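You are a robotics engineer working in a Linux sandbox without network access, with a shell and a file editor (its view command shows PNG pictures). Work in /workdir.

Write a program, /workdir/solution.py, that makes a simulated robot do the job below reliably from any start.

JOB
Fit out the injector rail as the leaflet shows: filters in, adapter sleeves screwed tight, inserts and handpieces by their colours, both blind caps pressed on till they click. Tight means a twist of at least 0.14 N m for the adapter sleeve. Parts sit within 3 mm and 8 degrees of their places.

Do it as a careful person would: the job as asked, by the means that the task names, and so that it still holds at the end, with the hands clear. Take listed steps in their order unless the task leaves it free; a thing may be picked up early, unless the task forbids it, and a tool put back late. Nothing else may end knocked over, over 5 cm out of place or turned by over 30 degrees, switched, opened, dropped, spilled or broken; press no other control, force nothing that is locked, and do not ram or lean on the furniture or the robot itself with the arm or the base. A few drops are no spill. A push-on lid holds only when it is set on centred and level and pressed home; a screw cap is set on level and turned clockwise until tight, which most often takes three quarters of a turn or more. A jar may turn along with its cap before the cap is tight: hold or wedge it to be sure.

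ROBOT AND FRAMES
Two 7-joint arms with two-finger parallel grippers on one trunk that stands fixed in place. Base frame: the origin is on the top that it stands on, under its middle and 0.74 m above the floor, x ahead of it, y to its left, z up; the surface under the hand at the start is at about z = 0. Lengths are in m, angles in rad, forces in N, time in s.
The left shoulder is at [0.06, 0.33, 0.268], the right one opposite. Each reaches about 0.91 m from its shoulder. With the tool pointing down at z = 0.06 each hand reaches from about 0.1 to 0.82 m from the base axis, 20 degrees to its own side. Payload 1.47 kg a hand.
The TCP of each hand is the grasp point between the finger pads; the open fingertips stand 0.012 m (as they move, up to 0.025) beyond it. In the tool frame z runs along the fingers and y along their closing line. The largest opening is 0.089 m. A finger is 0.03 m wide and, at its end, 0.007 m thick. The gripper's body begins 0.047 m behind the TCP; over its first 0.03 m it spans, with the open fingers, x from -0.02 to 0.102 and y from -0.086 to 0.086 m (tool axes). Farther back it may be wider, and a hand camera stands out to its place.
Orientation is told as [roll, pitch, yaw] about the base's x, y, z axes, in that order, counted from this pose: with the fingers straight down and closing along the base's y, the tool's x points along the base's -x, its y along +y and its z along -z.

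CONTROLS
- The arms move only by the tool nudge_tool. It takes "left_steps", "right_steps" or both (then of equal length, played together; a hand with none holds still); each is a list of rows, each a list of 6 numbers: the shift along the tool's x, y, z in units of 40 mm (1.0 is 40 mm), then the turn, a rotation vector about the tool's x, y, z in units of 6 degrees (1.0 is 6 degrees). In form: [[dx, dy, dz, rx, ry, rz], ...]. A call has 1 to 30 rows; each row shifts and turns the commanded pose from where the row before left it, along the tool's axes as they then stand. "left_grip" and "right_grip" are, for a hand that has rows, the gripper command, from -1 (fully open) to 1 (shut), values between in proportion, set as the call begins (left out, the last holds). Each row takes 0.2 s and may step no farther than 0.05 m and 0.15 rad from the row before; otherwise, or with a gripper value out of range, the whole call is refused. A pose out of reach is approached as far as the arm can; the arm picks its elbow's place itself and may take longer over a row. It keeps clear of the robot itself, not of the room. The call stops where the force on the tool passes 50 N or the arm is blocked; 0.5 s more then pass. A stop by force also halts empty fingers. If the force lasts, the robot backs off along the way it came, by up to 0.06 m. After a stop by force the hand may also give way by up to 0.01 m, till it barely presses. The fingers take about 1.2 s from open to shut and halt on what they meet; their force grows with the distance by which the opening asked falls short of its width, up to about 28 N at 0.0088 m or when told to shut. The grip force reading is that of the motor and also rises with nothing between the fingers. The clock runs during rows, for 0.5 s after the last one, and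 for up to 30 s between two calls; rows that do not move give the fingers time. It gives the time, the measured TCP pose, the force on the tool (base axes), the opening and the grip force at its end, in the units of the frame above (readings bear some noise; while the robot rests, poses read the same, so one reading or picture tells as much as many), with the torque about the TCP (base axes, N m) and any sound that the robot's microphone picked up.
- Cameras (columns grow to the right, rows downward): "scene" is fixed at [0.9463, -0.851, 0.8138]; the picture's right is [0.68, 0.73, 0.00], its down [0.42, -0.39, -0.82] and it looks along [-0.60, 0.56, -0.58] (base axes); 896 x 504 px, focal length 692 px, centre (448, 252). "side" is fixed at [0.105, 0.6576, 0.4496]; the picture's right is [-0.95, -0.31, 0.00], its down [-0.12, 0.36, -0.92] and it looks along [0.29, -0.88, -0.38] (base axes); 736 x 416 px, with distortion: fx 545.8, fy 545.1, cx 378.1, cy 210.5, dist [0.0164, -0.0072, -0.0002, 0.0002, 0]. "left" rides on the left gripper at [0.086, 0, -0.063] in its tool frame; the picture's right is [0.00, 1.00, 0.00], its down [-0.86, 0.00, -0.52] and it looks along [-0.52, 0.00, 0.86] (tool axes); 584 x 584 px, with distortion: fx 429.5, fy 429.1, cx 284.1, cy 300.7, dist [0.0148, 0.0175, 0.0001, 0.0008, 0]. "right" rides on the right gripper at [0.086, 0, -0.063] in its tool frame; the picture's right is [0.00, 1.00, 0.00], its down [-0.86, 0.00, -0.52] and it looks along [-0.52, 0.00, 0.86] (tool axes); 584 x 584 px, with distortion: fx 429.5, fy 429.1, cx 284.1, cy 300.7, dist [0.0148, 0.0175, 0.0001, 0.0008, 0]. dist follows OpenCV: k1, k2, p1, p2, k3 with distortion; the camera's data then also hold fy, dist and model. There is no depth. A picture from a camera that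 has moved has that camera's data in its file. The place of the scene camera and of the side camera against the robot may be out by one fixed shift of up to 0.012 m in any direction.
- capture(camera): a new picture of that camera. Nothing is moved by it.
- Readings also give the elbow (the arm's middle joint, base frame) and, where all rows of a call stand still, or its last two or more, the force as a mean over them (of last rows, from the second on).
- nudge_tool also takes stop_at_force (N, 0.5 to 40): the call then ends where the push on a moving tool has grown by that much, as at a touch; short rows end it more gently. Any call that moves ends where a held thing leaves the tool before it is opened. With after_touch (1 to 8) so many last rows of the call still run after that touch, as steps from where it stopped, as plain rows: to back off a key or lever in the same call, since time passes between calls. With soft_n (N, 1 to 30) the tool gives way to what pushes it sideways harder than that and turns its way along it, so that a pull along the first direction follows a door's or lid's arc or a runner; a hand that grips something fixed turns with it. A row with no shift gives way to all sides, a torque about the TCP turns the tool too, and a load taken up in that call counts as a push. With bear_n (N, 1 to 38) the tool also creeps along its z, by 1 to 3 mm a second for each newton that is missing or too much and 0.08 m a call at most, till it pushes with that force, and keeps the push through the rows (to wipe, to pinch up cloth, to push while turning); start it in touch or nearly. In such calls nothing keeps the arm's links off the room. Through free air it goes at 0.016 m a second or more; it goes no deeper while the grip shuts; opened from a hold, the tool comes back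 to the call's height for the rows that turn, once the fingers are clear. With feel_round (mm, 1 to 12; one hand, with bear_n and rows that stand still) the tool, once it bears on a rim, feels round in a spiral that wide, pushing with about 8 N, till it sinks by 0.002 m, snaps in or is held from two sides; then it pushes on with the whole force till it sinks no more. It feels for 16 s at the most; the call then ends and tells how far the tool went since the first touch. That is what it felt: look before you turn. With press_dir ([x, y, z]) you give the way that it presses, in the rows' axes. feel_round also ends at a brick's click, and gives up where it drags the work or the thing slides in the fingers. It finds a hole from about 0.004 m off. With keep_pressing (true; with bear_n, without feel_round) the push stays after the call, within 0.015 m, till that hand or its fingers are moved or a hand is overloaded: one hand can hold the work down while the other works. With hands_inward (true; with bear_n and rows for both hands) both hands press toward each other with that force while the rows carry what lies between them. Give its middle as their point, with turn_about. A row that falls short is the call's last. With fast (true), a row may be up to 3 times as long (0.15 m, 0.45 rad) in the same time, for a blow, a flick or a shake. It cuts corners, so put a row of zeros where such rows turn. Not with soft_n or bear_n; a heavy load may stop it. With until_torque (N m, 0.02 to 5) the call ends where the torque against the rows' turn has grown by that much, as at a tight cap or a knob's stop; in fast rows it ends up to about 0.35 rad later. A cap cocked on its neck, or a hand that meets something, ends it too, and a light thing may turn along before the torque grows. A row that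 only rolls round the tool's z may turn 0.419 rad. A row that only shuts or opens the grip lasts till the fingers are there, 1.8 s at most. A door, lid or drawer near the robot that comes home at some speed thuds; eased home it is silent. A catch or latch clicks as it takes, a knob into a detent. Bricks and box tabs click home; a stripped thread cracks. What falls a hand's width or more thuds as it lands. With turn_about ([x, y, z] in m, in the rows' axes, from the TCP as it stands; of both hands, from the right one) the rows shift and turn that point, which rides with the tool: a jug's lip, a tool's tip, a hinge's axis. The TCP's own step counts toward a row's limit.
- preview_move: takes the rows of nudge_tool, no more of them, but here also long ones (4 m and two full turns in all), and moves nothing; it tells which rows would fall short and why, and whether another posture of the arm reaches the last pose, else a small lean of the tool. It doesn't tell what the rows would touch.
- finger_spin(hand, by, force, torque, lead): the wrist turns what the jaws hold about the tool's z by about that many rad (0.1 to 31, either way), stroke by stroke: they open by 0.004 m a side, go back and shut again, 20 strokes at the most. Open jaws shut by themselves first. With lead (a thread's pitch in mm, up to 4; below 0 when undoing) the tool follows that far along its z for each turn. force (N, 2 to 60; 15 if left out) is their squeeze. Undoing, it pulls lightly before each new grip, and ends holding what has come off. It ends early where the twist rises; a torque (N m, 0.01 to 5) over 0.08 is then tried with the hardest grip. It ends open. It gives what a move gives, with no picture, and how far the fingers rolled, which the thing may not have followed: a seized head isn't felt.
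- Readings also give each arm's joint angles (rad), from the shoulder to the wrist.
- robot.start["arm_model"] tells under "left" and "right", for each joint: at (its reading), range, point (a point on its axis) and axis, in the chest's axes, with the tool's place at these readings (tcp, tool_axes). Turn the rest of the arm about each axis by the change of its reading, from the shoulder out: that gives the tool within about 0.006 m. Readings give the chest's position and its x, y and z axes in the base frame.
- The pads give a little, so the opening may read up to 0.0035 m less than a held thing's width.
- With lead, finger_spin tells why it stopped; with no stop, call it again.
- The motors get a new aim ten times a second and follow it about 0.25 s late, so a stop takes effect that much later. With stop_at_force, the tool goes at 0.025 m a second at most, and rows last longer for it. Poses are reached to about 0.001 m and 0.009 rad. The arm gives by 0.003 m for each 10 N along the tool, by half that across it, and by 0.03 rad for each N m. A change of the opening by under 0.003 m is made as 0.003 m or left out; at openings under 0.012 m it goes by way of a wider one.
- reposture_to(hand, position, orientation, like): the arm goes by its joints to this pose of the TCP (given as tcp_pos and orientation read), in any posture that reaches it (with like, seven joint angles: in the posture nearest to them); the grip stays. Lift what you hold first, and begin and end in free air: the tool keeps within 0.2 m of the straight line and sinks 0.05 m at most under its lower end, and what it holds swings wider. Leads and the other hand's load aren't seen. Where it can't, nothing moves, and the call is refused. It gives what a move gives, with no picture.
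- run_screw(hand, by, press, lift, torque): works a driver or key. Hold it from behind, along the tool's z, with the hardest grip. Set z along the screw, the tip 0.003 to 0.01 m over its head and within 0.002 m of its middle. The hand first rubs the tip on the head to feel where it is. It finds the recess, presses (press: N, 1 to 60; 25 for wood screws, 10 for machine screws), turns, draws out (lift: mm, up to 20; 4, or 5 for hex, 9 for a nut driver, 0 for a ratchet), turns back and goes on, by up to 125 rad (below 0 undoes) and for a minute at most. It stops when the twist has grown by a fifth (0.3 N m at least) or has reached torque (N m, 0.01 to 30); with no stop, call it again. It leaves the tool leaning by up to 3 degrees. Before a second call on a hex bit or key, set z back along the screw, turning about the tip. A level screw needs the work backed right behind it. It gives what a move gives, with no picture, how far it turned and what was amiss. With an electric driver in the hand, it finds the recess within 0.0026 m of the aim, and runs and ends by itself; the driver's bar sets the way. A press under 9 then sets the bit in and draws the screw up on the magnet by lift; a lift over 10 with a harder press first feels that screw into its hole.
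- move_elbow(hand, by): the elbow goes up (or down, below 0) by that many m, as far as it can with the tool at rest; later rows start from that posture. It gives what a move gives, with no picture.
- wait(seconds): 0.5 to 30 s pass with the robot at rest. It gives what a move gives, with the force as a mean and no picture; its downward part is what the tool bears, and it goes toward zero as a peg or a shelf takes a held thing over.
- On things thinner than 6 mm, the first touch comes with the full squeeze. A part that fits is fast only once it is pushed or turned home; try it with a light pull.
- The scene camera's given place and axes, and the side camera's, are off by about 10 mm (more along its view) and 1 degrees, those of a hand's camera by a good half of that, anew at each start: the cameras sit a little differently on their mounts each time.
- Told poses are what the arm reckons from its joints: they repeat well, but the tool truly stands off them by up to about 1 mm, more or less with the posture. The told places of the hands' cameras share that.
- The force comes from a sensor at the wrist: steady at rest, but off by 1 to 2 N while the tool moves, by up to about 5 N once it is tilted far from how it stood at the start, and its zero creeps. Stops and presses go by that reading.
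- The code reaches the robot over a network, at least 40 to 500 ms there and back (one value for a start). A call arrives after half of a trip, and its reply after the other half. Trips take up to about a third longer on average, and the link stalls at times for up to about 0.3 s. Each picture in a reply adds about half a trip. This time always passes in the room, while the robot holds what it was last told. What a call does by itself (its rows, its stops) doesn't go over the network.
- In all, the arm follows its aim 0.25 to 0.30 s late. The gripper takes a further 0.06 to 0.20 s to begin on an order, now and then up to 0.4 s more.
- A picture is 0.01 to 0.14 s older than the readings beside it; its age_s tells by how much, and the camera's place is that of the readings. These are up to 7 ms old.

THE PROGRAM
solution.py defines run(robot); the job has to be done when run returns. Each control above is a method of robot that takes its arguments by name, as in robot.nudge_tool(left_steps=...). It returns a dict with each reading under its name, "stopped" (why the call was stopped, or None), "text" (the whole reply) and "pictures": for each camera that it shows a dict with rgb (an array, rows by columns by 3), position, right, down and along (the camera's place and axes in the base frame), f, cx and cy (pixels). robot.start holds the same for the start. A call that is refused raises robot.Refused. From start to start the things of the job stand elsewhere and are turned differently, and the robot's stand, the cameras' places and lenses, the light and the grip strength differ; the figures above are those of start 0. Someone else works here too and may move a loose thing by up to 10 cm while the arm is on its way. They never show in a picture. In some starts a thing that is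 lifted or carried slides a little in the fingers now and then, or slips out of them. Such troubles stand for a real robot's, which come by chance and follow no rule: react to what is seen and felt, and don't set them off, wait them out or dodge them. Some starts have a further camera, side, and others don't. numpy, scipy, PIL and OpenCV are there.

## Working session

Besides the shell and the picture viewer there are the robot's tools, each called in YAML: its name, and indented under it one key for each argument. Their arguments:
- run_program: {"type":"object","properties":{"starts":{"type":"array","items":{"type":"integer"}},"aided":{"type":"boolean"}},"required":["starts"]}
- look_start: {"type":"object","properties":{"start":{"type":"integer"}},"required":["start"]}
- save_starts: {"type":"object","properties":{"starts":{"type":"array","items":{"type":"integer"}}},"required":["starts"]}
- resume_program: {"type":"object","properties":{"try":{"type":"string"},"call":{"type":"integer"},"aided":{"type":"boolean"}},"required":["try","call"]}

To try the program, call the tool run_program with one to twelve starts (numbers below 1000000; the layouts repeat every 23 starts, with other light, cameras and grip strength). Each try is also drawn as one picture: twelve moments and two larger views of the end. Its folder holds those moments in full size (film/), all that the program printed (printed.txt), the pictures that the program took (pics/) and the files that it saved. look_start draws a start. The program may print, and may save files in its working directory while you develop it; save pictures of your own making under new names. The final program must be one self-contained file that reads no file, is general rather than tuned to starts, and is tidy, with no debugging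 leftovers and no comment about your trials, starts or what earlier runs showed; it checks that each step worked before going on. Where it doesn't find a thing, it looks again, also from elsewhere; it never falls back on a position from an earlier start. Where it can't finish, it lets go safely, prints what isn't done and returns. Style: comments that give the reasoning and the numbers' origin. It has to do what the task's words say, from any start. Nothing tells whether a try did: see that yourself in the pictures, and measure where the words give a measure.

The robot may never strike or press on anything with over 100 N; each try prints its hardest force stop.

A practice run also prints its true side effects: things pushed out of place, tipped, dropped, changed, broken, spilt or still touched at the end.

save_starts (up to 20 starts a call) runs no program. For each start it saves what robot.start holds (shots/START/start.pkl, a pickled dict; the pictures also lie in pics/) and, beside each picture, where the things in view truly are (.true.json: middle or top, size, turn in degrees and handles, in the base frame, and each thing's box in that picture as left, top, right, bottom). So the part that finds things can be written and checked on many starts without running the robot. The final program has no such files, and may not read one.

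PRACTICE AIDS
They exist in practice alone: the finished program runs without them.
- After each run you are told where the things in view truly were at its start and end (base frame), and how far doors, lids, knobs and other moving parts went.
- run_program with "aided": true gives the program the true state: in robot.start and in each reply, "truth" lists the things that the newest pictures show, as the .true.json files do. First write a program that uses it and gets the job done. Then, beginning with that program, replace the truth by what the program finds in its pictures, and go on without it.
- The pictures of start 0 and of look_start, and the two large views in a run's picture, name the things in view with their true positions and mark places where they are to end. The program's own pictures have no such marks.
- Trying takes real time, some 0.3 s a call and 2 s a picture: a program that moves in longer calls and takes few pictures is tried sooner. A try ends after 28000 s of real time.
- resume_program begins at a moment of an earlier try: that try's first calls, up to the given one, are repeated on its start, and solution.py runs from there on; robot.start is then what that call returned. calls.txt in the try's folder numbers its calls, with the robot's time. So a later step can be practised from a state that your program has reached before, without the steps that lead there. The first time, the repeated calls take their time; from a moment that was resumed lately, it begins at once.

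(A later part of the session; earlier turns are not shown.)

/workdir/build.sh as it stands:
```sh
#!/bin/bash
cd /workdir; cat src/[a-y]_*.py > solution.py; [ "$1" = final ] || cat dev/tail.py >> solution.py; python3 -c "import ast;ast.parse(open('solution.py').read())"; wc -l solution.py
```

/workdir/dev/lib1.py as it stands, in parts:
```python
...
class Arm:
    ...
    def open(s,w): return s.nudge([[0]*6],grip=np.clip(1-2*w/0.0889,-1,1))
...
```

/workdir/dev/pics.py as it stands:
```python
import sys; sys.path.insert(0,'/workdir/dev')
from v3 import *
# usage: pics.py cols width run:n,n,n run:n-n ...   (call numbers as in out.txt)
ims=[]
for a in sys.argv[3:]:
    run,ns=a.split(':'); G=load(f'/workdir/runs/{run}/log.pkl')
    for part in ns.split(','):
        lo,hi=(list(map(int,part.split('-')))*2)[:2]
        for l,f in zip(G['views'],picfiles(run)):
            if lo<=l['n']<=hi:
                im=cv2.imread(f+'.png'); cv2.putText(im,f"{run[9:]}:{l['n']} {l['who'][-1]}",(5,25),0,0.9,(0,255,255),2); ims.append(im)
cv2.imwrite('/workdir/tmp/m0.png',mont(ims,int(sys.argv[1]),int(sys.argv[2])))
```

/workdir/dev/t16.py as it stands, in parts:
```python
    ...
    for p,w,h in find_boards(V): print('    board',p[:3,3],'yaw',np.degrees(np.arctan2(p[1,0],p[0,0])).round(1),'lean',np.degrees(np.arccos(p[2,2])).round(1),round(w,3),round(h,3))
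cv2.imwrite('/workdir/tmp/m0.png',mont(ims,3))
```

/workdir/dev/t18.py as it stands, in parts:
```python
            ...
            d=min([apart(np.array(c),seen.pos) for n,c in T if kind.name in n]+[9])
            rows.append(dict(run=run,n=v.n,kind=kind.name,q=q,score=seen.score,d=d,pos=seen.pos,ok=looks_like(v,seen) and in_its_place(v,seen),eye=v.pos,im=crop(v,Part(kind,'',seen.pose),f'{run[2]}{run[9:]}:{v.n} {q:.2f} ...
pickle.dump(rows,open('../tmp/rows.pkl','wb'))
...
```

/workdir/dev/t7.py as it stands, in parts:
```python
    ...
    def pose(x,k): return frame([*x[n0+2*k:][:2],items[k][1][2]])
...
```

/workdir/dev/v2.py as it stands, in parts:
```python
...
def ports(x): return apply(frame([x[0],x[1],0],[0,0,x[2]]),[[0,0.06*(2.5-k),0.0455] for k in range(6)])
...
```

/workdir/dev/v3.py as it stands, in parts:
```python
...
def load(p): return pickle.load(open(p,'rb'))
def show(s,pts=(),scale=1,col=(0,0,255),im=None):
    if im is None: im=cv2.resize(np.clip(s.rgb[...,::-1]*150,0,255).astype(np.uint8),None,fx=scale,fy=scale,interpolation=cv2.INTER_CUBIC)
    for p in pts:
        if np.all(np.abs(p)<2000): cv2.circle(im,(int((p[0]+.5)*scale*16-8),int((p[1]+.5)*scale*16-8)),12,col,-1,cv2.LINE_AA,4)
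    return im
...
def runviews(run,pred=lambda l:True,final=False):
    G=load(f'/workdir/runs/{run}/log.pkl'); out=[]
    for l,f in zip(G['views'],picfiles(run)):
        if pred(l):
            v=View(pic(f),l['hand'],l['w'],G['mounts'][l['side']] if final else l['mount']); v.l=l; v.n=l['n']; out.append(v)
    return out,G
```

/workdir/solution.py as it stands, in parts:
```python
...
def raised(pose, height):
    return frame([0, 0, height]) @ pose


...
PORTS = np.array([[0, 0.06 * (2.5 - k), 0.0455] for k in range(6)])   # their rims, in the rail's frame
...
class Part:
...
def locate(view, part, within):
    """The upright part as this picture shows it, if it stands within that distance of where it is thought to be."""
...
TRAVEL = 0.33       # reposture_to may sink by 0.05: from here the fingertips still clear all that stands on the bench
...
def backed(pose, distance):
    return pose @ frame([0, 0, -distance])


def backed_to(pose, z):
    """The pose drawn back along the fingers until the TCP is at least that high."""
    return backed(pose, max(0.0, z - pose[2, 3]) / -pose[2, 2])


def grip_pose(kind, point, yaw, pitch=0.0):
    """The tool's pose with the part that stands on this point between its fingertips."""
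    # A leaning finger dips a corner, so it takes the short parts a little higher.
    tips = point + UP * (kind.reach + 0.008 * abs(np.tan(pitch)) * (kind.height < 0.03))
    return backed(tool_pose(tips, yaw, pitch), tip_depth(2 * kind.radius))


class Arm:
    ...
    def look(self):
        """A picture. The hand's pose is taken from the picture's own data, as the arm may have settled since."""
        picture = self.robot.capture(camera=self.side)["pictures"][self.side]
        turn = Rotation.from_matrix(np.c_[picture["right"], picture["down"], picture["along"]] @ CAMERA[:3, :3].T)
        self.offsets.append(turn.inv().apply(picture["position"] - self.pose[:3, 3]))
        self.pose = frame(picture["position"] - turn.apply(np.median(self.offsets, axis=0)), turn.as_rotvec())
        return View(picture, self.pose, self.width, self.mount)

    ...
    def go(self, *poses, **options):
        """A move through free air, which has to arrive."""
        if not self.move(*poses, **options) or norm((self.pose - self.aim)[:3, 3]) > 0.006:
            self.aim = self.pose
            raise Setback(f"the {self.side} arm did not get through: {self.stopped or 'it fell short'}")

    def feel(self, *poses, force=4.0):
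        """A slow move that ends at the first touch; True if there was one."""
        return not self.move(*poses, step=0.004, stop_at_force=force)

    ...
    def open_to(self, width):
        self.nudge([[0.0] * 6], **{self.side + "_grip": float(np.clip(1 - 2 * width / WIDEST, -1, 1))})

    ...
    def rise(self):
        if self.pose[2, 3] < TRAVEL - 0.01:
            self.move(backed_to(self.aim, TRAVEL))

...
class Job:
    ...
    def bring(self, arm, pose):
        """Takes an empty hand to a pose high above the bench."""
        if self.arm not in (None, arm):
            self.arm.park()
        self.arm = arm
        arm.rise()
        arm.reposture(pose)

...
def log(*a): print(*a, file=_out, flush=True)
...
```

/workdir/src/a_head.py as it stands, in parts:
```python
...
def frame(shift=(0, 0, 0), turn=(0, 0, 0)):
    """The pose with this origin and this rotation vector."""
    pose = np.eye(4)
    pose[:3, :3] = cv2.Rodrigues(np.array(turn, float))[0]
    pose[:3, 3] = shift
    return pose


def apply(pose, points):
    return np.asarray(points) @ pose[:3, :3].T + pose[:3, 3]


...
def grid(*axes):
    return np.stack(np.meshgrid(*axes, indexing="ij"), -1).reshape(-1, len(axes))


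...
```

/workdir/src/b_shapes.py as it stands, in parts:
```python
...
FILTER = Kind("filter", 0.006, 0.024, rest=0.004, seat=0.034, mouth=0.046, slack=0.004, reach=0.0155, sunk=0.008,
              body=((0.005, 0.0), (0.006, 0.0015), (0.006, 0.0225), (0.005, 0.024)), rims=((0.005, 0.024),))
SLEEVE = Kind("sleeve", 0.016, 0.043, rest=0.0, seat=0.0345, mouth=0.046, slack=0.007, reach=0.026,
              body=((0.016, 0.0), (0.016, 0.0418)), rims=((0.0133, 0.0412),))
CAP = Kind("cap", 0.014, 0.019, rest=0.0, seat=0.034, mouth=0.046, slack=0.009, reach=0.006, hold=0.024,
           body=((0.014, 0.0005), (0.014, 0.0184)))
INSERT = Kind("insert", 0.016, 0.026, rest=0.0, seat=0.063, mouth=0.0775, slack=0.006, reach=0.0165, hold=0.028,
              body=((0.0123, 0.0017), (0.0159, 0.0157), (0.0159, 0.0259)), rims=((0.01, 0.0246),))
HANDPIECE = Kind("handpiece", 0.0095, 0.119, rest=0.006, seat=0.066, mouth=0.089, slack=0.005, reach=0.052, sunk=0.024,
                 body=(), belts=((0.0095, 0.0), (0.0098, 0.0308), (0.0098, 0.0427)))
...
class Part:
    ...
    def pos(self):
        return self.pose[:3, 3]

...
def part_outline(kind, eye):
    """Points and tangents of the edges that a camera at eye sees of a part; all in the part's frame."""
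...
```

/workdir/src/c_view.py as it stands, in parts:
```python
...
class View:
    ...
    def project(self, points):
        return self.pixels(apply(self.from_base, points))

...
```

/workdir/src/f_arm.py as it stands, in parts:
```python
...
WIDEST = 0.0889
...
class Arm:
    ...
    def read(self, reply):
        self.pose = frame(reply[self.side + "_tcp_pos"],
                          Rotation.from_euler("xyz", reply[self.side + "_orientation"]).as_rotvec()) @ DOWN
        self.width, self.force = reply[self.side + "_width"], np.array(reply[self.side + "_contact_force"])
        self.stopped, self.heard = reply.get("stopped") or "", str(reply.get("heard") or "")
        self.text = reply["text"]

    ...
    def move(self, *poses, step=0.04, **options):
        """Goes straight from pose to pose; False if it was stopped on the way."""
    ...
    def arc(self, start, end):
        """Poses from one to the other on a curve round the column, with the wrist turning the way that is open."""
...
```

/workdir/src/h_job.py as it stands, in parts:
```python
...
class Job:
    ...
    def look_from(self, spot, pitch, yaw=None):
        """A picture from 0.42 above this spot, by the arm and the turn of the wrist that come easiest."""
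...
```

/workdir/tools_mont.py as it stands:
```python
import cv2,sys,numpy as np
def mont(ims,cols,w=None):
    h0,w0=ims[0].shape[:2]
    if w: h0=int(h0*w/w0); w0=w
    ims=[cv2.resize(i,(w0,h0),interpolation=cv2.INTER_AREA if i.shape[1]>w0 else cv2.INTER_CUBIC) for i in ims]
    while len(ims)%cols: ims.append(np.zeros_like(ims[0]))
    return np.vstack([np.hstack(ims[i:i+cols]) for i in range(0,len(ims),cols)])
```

```bash
cd /workdir/dev && cat > ov.py <<'EOF'
from v3 import *
import re
# ov.py cols width run:n ... : the picture with the parts that locate was asked for (red: missed, green: found)
K={k.name:k for k in (FILTER,SLEEVE,CAP,INSERT,HANDPIECE)}; ims=[]
for a in sys.argv[3:]:
    run,ns=a.split(':'); ns=list(map(int,ns.split(','))); L=open(f'/workdir/runs/{run}/out.txt').read().split('\n')
    for v in runviews(run,lambda l:l['n'] in ns)[0]:
        i=[k for k,l in enumerate(L) if re.match(f'{v.n} +look',l)][0]; im=show(v)
        for l in L[i+1:]:
            if re.match(r'\d',l): break
            for j,m in enumerate(re.finditer(r'<(?:[a-z]+ )?([a-z]+) \[([^\]]+)\]',l) if 'locate' in l else []):
                p=frame(np.array(m[2].split(),float)); pts,_=part_outline(K[m[1]],apply(inv(p),v.pos))
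                if j or 'None' in l: show(v,v.project(apply(p,pts))[::2],1,(0,255,0) if j else (0,0,255),im)
        cv2.putText(im,f"{run[9:]}:{v.n}",(5,25),0,0.9,(0,255,255),2); ims.append(im)
cv2.imwrite('/workdir/tmp/m0.png',mont(ims,int(sys.argv[1]),int(sys.argv[2])))
EOF
grep -B3 "SETBACK it is not" ../runs/012_start101/out.txt | grep -E "^[0-9]" | cut -c1-40; python3 ov.py 4 400 012_start101:184,187 012_start103:315 012_start104:191,203 012_start102:162,424 012_start105:162
```

```text
186 604s l pick/go  [0.1635 0.1113 0.092
187   look l pose-aim [0.  0.7 0.5] [-3.
```

View /workdir/tmp/m0.png

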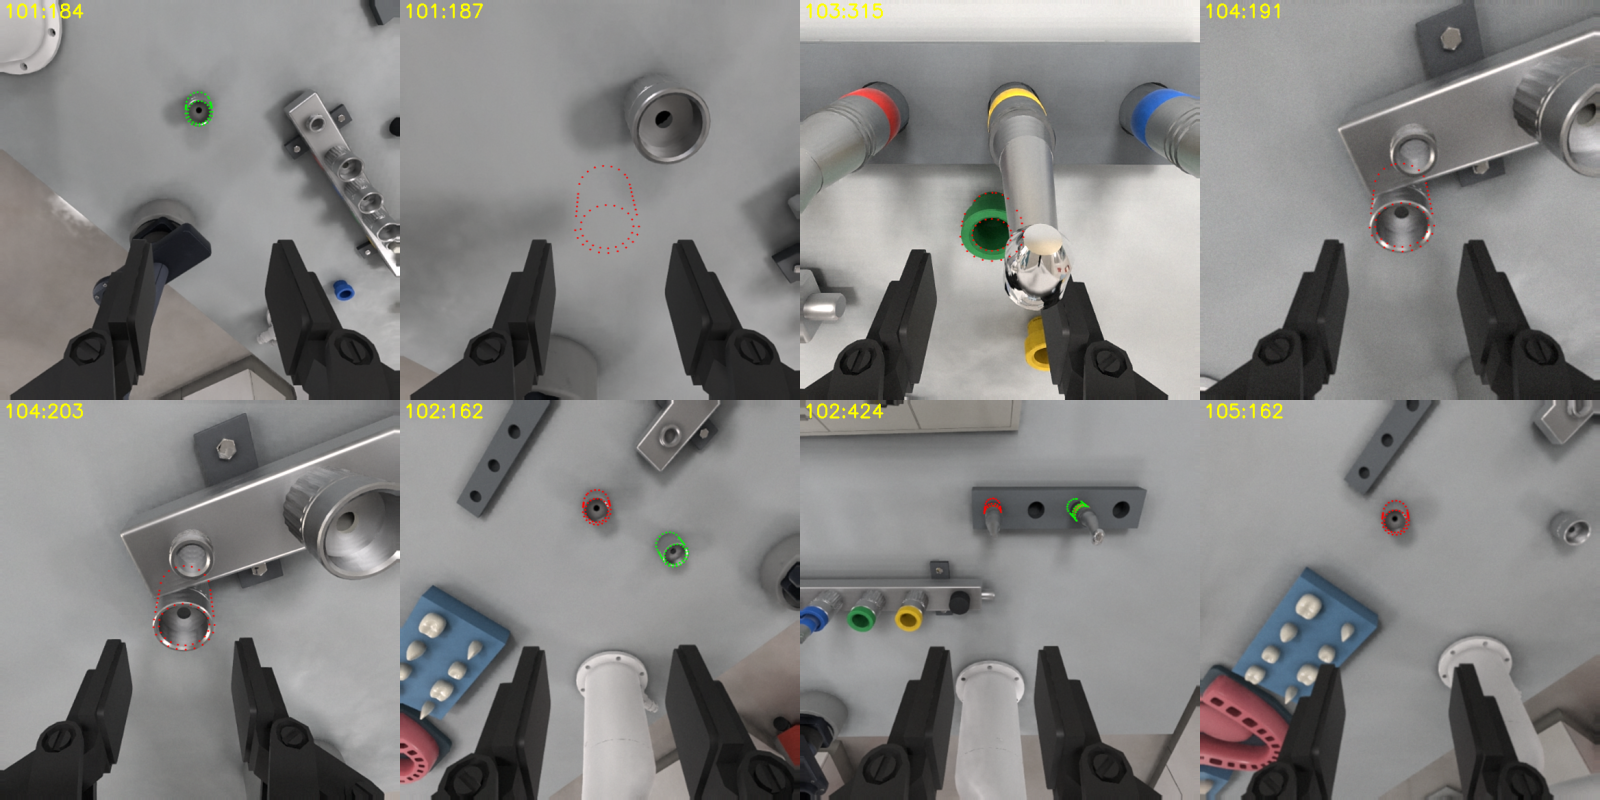

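```bash
cd /workdir && grep -h -i -A3 "fall short\|would" runs/00[3-9]*/printed.txt | cut -c1-700 | head -12; cat > dev/resume.py <<'EOF'
"""resume.py RUN NFITTED body.py : dev solution that restores a job's state from a run's log and runs body(job)."""
import sys,pickle,base64,subprocess,zlib
run,n,body=sys.argv[1],int(sys.argv[2]),open(sys.argv[3]).read()
G=pickle.load(open(f'/workdir/runs/{run}/log.pkl','rb')); s=int(run.split('start')[1])
st=pickle.load(open(f'/workdir/shots/{s%23}/start.pkl','rb'))
state=dict(rail=G['rail'],mounts=G['mounts'],start={k:st[k] for k in ('arm_model','chest position')},snap=G.get('snaps',{}).get(n))
subprocess.run('/workdir/build.sh',stdout=subprocess.DEVNULL,cwd='/workdir')
open('/workdir/solution.py','a').write(f'''
import base64 as _b64, zlib as _zl
_S = _pickle.loads(_zl.decompress(_b64.b64decode({base64.b64encode(zlib.compress(pickle.dumps(state)))!r})))
{body}
def _run(robot):
    robot.start = {{**_S['start'], **robot.start}}
    if 'left_tcp_pos' not in robot.start: robot.start.update(robot.wait(seconds=0.5))
    J = Job(robot); B = J.bench; B.rail = _S['rail']; J.colours = ['red', 'blue', 'green', 'yellow']
    for a in J.arms: a.mount = _S['mounts'][a.side]; J.ports[a] = apply(B.rail, PORTS)
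    J.arm = min(J.arms, key=lambda a: abs(a.pose[1, 3] + 0.1))
    middle = list(enumerate(J.colours, start=1))
    steps = [(FILTER, "", p) for p, _ in middle] + [(SLEEVE, "", p) for p, _ in middle] + [(CAP, "", 0), (CAP, "", 5)] + [(k, c, p) for k in (INSERT, HANDPIECE) for p, c in middle]
    B.fitted = [Part(k, c, B.rail @ frame([0, PORTS[p, 1], k.seat])) for k, c, p in steps[:{n}]]
    if _S['snap']: _restore(J, _S['snap'])
    body(J, steps[{n}:])
''')
EOF
cat > tmp/b1.py <<'EOF'
def body(J, steps):
    arm = J.arms[1]; J.arm = arm
    for col, y in (('blue', -0.493), ('yellow', -0.441), ('red', -0.389), ('green', -0.337)):
        p = Part(HANDPIECE, col, frame([0.385, y, 0.006])); g = grip_pose(HANDPIECE, p.pos, np.pi, -0.35)
        J.bring(arm, backed_to(g, TRAVEL)); arm.open_to(0.033); arm.go(backed(g, 0.1))
        s = locate(arm.look(), p, 0.008); g = grip_pose(HANDPIECE, s.pos, np.pi, -0.35); out = []
        for reach in (0.044, 0.052, 0.056, 0.06, 0.064, 0.068, 0.074, 0.08, 0.088, 0.096):
            arm.feel(raised(g, reach - 0.052)); arm.open_to(0); out.append(f'{(arm.pose[2,3]-g[2,3]+0.052)*1e3:.0f}:{arm.width*1e3:.1f}'); arm.open_to(0.033)
        print(col, ' '.join(out))
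    arm.rise()
    for rows in ([[0, 0, 2, 0, 0, 0], [0, 0, 1, 0, 0, 3]], [[0, 0, 2, 0, 0, 0], [-9, 0, 1, 0, 0, 3], [9, 0, 0, 0, 0, 0], [30, 0, 0, 0, 0, 0]]):
        print(J.robot.preview_move(right_steps=rows))
EOF
python3 dev/resume.py 012_start103 14 tmp/b1.py; grep -n -B3 "plan.*red handpiece" runs/012_start103/out.txt | cut -c1-60 | head; grep -B6 "plan.*red handpiece" runs/012_start103/out.txt | cut -c1-60 | head -8; sed -n '362,368p' runs/012_start103/calls.txt
```

```text
{'stopped': None, 'text': 'left hand would fall short: row 2, 3 (row 2: the arm is stretched; short by 0.285 m and 0.0 rad; no clear posture reaches the last pose from here)', 'left hand would fall short': 'row 2, 3 (row 2: the arm is stretched; short by 0.285 m and 0.0 rad; no clear posture reaches the last pose from here)', 'pictures': {}}
{'stopped': None, 'text': "right hand would fall short: row 1 (row 1: the arm would meet the robot's body; short by 0.0 m and 1.588 rad; another posture of the arm reaches the last pose)", 'right hand would fall short': "row 1 (row 1: the arm would meet the robot's body; short by 0.0 m and 1.588 rad; another posture of the arm reaches the last pose)", 'pictures': {}}
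R t 3.1 p [ 0.3006 -0.5995  0.3003] rpy [0.002, 0.002, 0.002] w 0.0889 F [-0.1  0.3  0.2] T [-0.05 -0.01  0.  ] q [-1.002 -0.401  0.133  2.224  0.054  1.319  2.246] stop None pics []
grip t 7.0 p [0.3002 0.2499 0.2499] rpy [0.0, 0.002, 0.0] w 0.0889 F [0.2 0.1 0. ] T [-0.01  0.03  0.01] q [ 0.346 -0.799 -0.019  2.63  -0.014  1.312 -2.806] stop None pics []
grip t 9.3 p [0.3002 0.2499 0.2499] rpy [0.0, 0.0, 0.0] w 0.0667 F [ 0.2  0.4 -0.1] T [-0.05  0.03  0.  ] q [ 0.346 -0.799 -0.019  2.63  -0.014  1.312 -2.806] stop None pics []
--
right hand would fall short: row 13, 14 (row 13: the arm would meet the robot's body; short by 0.009 m and 0.0 rad; no clear posture reaches the last pose from here)
a t 47.5 p [0.3005 0.2493 0.0506] rpy [0.0, 0.002, 1.499] w 0.0889 F [ 0.2  0.2 -0.1] T [-0.03  0.02  0.  ] q [ 0.23  -0.367  0.119  3.004  0.093  0.503 -1.382] stop None pics []
zero t 48.4 p [0.3003 0.2494 0.0505] rpy [-0.004, 0.005, 1.499] w 0.0889 F [ 0.   0.1 -0.2] T [-0.03  0.    0.01] q [ 0.232 -0.37   0.117  3.007  0.096  0.499 -1.386] stop None pics []
zero t 49.4 p [0.3003 0.2494 0.0505] rpy [-0.004, 0.005, 1.499] w 0.0889 F [ 0.  -0.1 -0.2] T [0.01 0.   0.  ] q [ 0.232 -0.37   0.117  3.007  0.096  0.499 -1.386] stop None pics []
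581-     locate (view <yellow insert [ 0.265  -0.2296  0.063
582-     check ( right <yellow insert [ 0.2206 -0.4702  0.  
583-     fit ( insert yellow 4) -> True 2.5s
584:     plan ( (<red handpiece [ 0.3846 -0.3886  0.006 ] 0.
366 1003s r fit/press_home/open_to {'right_grip': -0.03} [ 0
     press_home ( right insert 4 15) -> (-0.0003 ) 0.0s
367   look r pose-aim [-0.3  0.   0.1] [ 5. -1.  0.]
     locate (view <yellow insert [ 0.265  -0.2296  0.063 ] 0
     check ( right <yellow insert [ 0.2206 -0.4702  0.    ] 
     fit ( insert yellow 4) -> True 2.5s
     plan ( (<red handpiece [ 0.3846 -0.3886  0.006 ] 0.70>)
362 996.6 s nudge_tool
363 997.7 s nudge_tool
364 999.7 s nudge_tool
365 1000.8 s nudge_tool
366 1002.6 s nudge_tool
367 1002.8 s capture
368 1006.5 s nudge_tool
```

resume_program:
  try: "012_start103"
  call: 366

```text
start 103: the program ran to its end; ended at 1220 s after 143 calls; force stops 0; side effects: none; picture: runs/013_start103/film.png
truly, at the start (base frame, m): ceramic filter middle [0.395, 0.2, 0.016], turned -89.0 degrees; red insert middle [0.177, -0.319, 0.013], turned -104.0 degrees; red-banded handpiece middle [0.382, -0.389, 0.063], turned -180.0 degrees; ceramic filter middle [0.395, 0.157, 0.016], turned -90.0 degrees; blue insert middle [0.21, -0.387, 0.013], turned -74.0 degrees; blue-banded handpiece middle [0.382, -0.493, 0.066], turned -180.0 degrees; ceramic filter middle [0.395, 0.113, 0.016], turned -90.0 degrees; green insert middle [0.323, -0.432, 0.013], turned -104.0 degrees; green-banded handpiece middle [0.385, -0.337, 0.066], turned -180.0 degrees; ceramic filter middle [0.395, 0.069, 0.016], turned -90.0 degrees; yellow insert middle [0.221, -0.471, 0.013], turned -121.0 degrees; yellow-banded handpiece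 middle [0.382, -0.441, 0.06], turned -180.0 degrees; adapter sleeve middle [0.169, 0.062, 0.022], turned -90.0 degrees; adapter sleeve middle [0.242, 0.157, 0.022], turned -62.0 degrees; adapter sleeve middle [0.351, 0.0, 0.022], turned -59.0 degrees; adapter sleeve middle [0.313, 0.074, 0.022], turned -103.0 degrees
truly, at the end (base frame, m): ceramic filter middle [0.265, -0.229, 0.046], turned -89.0 degrees; red insert middle [0.264, -0.05, 0.076], turned -105.0 degrees; red-banded handpiece middle [0.382, -0.389, 0.063], turned 180.0 degrees; ceramic filter middle [0.265, -0.17, 0.046], turned -90.0 degrees; blue insert middle [0.264, -0.11, 0.076], turned -67.0 degrees; blue-banded handpiece middle [0.382, -0.493, 0.066], turned 180.0 degrees; ceramic filter middle [0.266, -0.05, 0.046], turned -90.0 degrees; green insert middle [0.265, -0.17, 0.076], turned 158.0 degrees; green-banded handpiece middle [0.385, -0.336, 0.066], turned 180.0 degrees; ceramic filter middle [0.265, -0.11, 0.046], turned -90.0 degrees; yellow insert middle [0.265, -0.23, 0.076], turned -120.0 degrees; yellow-banded handpiece middle [0.382, -0.44, 0.06], turned -179.0 degrees; adapter sleeve middle [0.265, -0.17, 0.056], turned -82.0 degrees; adapter sleeve middle [0.265, -0.23, 0.056], turned -61.0 degrees; adapter sleeve middle [0.265, -0.11, 0.056], turned -55.0 degrees; adapter sleeve middle [0.265, -0.05, 0.056], turned -102.0 degrees
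blue 44:18.1 52:17.6 55:17.6 60:17.2 64:17.2 68:16.8 74:15.1 80:13.7 88:11.5 96:10.7
yellow 44:18.9 52:17.2 55:16.4 60:15.1 64:14.5 68:13.7 74:12.0 79:11.1 88:10.7 96:11.1
red 43:17.6 52:17.6 55:17.2 59:17.2 64:16.4 67:15.5 74:13.7 79:12.0 88:10.7 96:11.1
green 44:18.1 52:17.6 56:17.6 59:17.6 63:17.2 68:17.2 74:16.8 80:15.1 88:13.2 95:9.2
{'stopped': None, 'text': 'every row is in reach', 'every row is in reach': '', 'pictures': {}}
{'stopped': None, 'text': "right hand would fall short: row 2, 3, 4 (row 2: the arm would meet the robot's body; short by 0.05 m and 0.035 rad; no clear posture reaches the last pose from here)", 'right hand would fall short': "row 2, 3, 4 (row 2: the arm would meet the robot's body; short by 0.05 m and 0.035 rad; no clear posture reaches the last pose from here)", 'pictures': {}}
```

```bash
cd /workdir && cat > tmp/b2.py <<'EOF'
def body(J, steps):
    arm = J.arms[1]; J.arm = arm; B = J.bench
    for col, y, port, share in (('blue', -0.493, 2, 0.85), ('yellow', -0.441, 4, 0.3), ('red', -0.389, 1, 0.55), ('green', -0.337, 3, 0.55)):
        p = Part(HANDPIECE, col, frame([0.385, y, 0.006])); g = grip_pose(HANDPIECE, p.pos, np.radians(170), -0.35)
        J.bring(arm, backed_to(g, TRAVEL)); arm.open_to(0.033); arm.go(backed(g, 0.1))
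        s = locate(arm.look(), p, 0.008); g = grip_pose(HANDPIECE, s.pos, np.radians(170), -0.35)
        arm.feel(g); arm.open_to(0); arm.go(raised(g, 0.03)); arm.go(raised(g, 0.14))
        goal = raised(g, 0.14); goal[:2, 3] += apply(B.rail, PORTS[port])[:2] - s.pos[:2]
        way = arm.arc(arm.aim, goal); k = int(share * len(way))
        arm.go(*way[:k]); arm.move(*way[k:k + 2], right_grip=-1.0); log('heard', arm.heard)
    arm.open_to(WIDEST)
    for spot in grid([0.25, 0.38], [-0.4, -0.22, -0.05]):
        J.look_from(spot, 0.45, np.pi)
EOF
python3 dev/resume.py 012_start103 14 tmp/b2.py
```

```text
(no output)
```

resume_program:
  try: "012_start103"
  call: 366

```text
start 103: the program ran to its end; ended at 1107 s after 59 calls; force stops 0; side effects: none; picture: runs/014_start103/film.png
truly, at the start (base frame, m): ceramic filter middle [0.395, 0.2, 0.016], turned -89.0 degrees; red insert middle [0.177, -0.319, 0.013], turned -104.0 degrees; red-banded handpiece middle [0.382, -0.389, 0.063], turned -180.0 degrees; ceramic filter middle [0.395, 0.157, 0.016], turned -90.0 degrees; blue insert middle [0.21, -0.387, 0.013], turned -74.0 degrees; blue-banded handpiece middle [0.382, -0.493, 0.066], turned -180.0 degrees; ceramic filter middle [0.395, 0.113, 0.016], turned -90.0 degrees; green insert middle [0.323, -0.432, 0.013], turned -104.0 degrees; green-banded handpiece middle [0.385, -0.337, 0.066], turned -180.0 degrees; ceramic filter middle [0.395, 0.069, 0.016], turned -90.0 degrees; yellow insert middle [0.221, -0.471, 0.013], turned -121.0 degrees; yellow-banded handpiece middle [0.382, -0.441, 0.06], turned -180.0 degrees; adapter sleeve middle [0.169, 0.062, 0.022], turned -90.0 degrees; adapter sleeve middle [0.242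, 0.157, 0.022], turned -62.0 degrees; adapter sleeve middle [0.351, 0.0, 0.022], turned -59.0 degrees; adapter sleeve middle [0.313, 0.074, 0.022], turned -103.0 degrees
truly, at the end (base frame, m): red insert middle [0.264, -0.05, 0.076], turned -105.0 degrees; red-banded handpiece middle [0.414, -0.168, 0.012], turned -100.0 degrees; blue insert middle [0.264, -0.11, 0.076], turned -67.0 degrees; blue-banded handpiece middle [0.418, -0.129, 0.012], turned 82.0 degrees; green insert middle [0.265, -0.17, 0.076], turned 158.0 degrees; green-banded handpiece middle [0.304, -0.083, 0.011], turned 179.0 degrees; yellow insert middle [0.265, -0.23, 0.076], turned -120.0 degrees; yellow-banded handpiece middle [0.285, -0.361, 0.01], turned -108.0 degrees; adapter sleeve middle [0.265, -0.17, 0.056], turned -82.0 degrees; adapter sleeve middle [0.265, -0.23, 0.056], turned -61.0 degrees; adapter sleeve middle [0.265, -0.11, 0.056], turned -55.0 degrees; adapter sleeve middle [0.265, -0.05, 0.056], turned -102.0 degrees; blind cap middle [0.265, 0.01, 0.044], turned -80.0 degrees; blind cap middle [0.265, -0.29, 0.044], turned -66.0 degrees; molar tooth middle [0.287, 0.496, 0.031], turned -90.0 degrees; incisor tooth middle [0.287, 0.552, 0.034], turned -90.0 degrees
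```

```bash
cd /workdir && python3 dev/pics.py 3 520 014_start103:49-60; grep heard runs/014_start103/out.txt; ls runs/014_start103/pics | tr '\n' ' '
```

```text
heard thud
heard thud
heard thud
heard thud
419_right.json 419_right.png 430_right.json 430_right.png 441_right.json 441_right.png 453_right.json 453_right.png 464_right.json 464_right.png 466_right.json 466_right.png 468_right.json 468_right.png 470_right.json 470_right.png 472_right.json 472_right.png 474_right.json 474_right.png 
```

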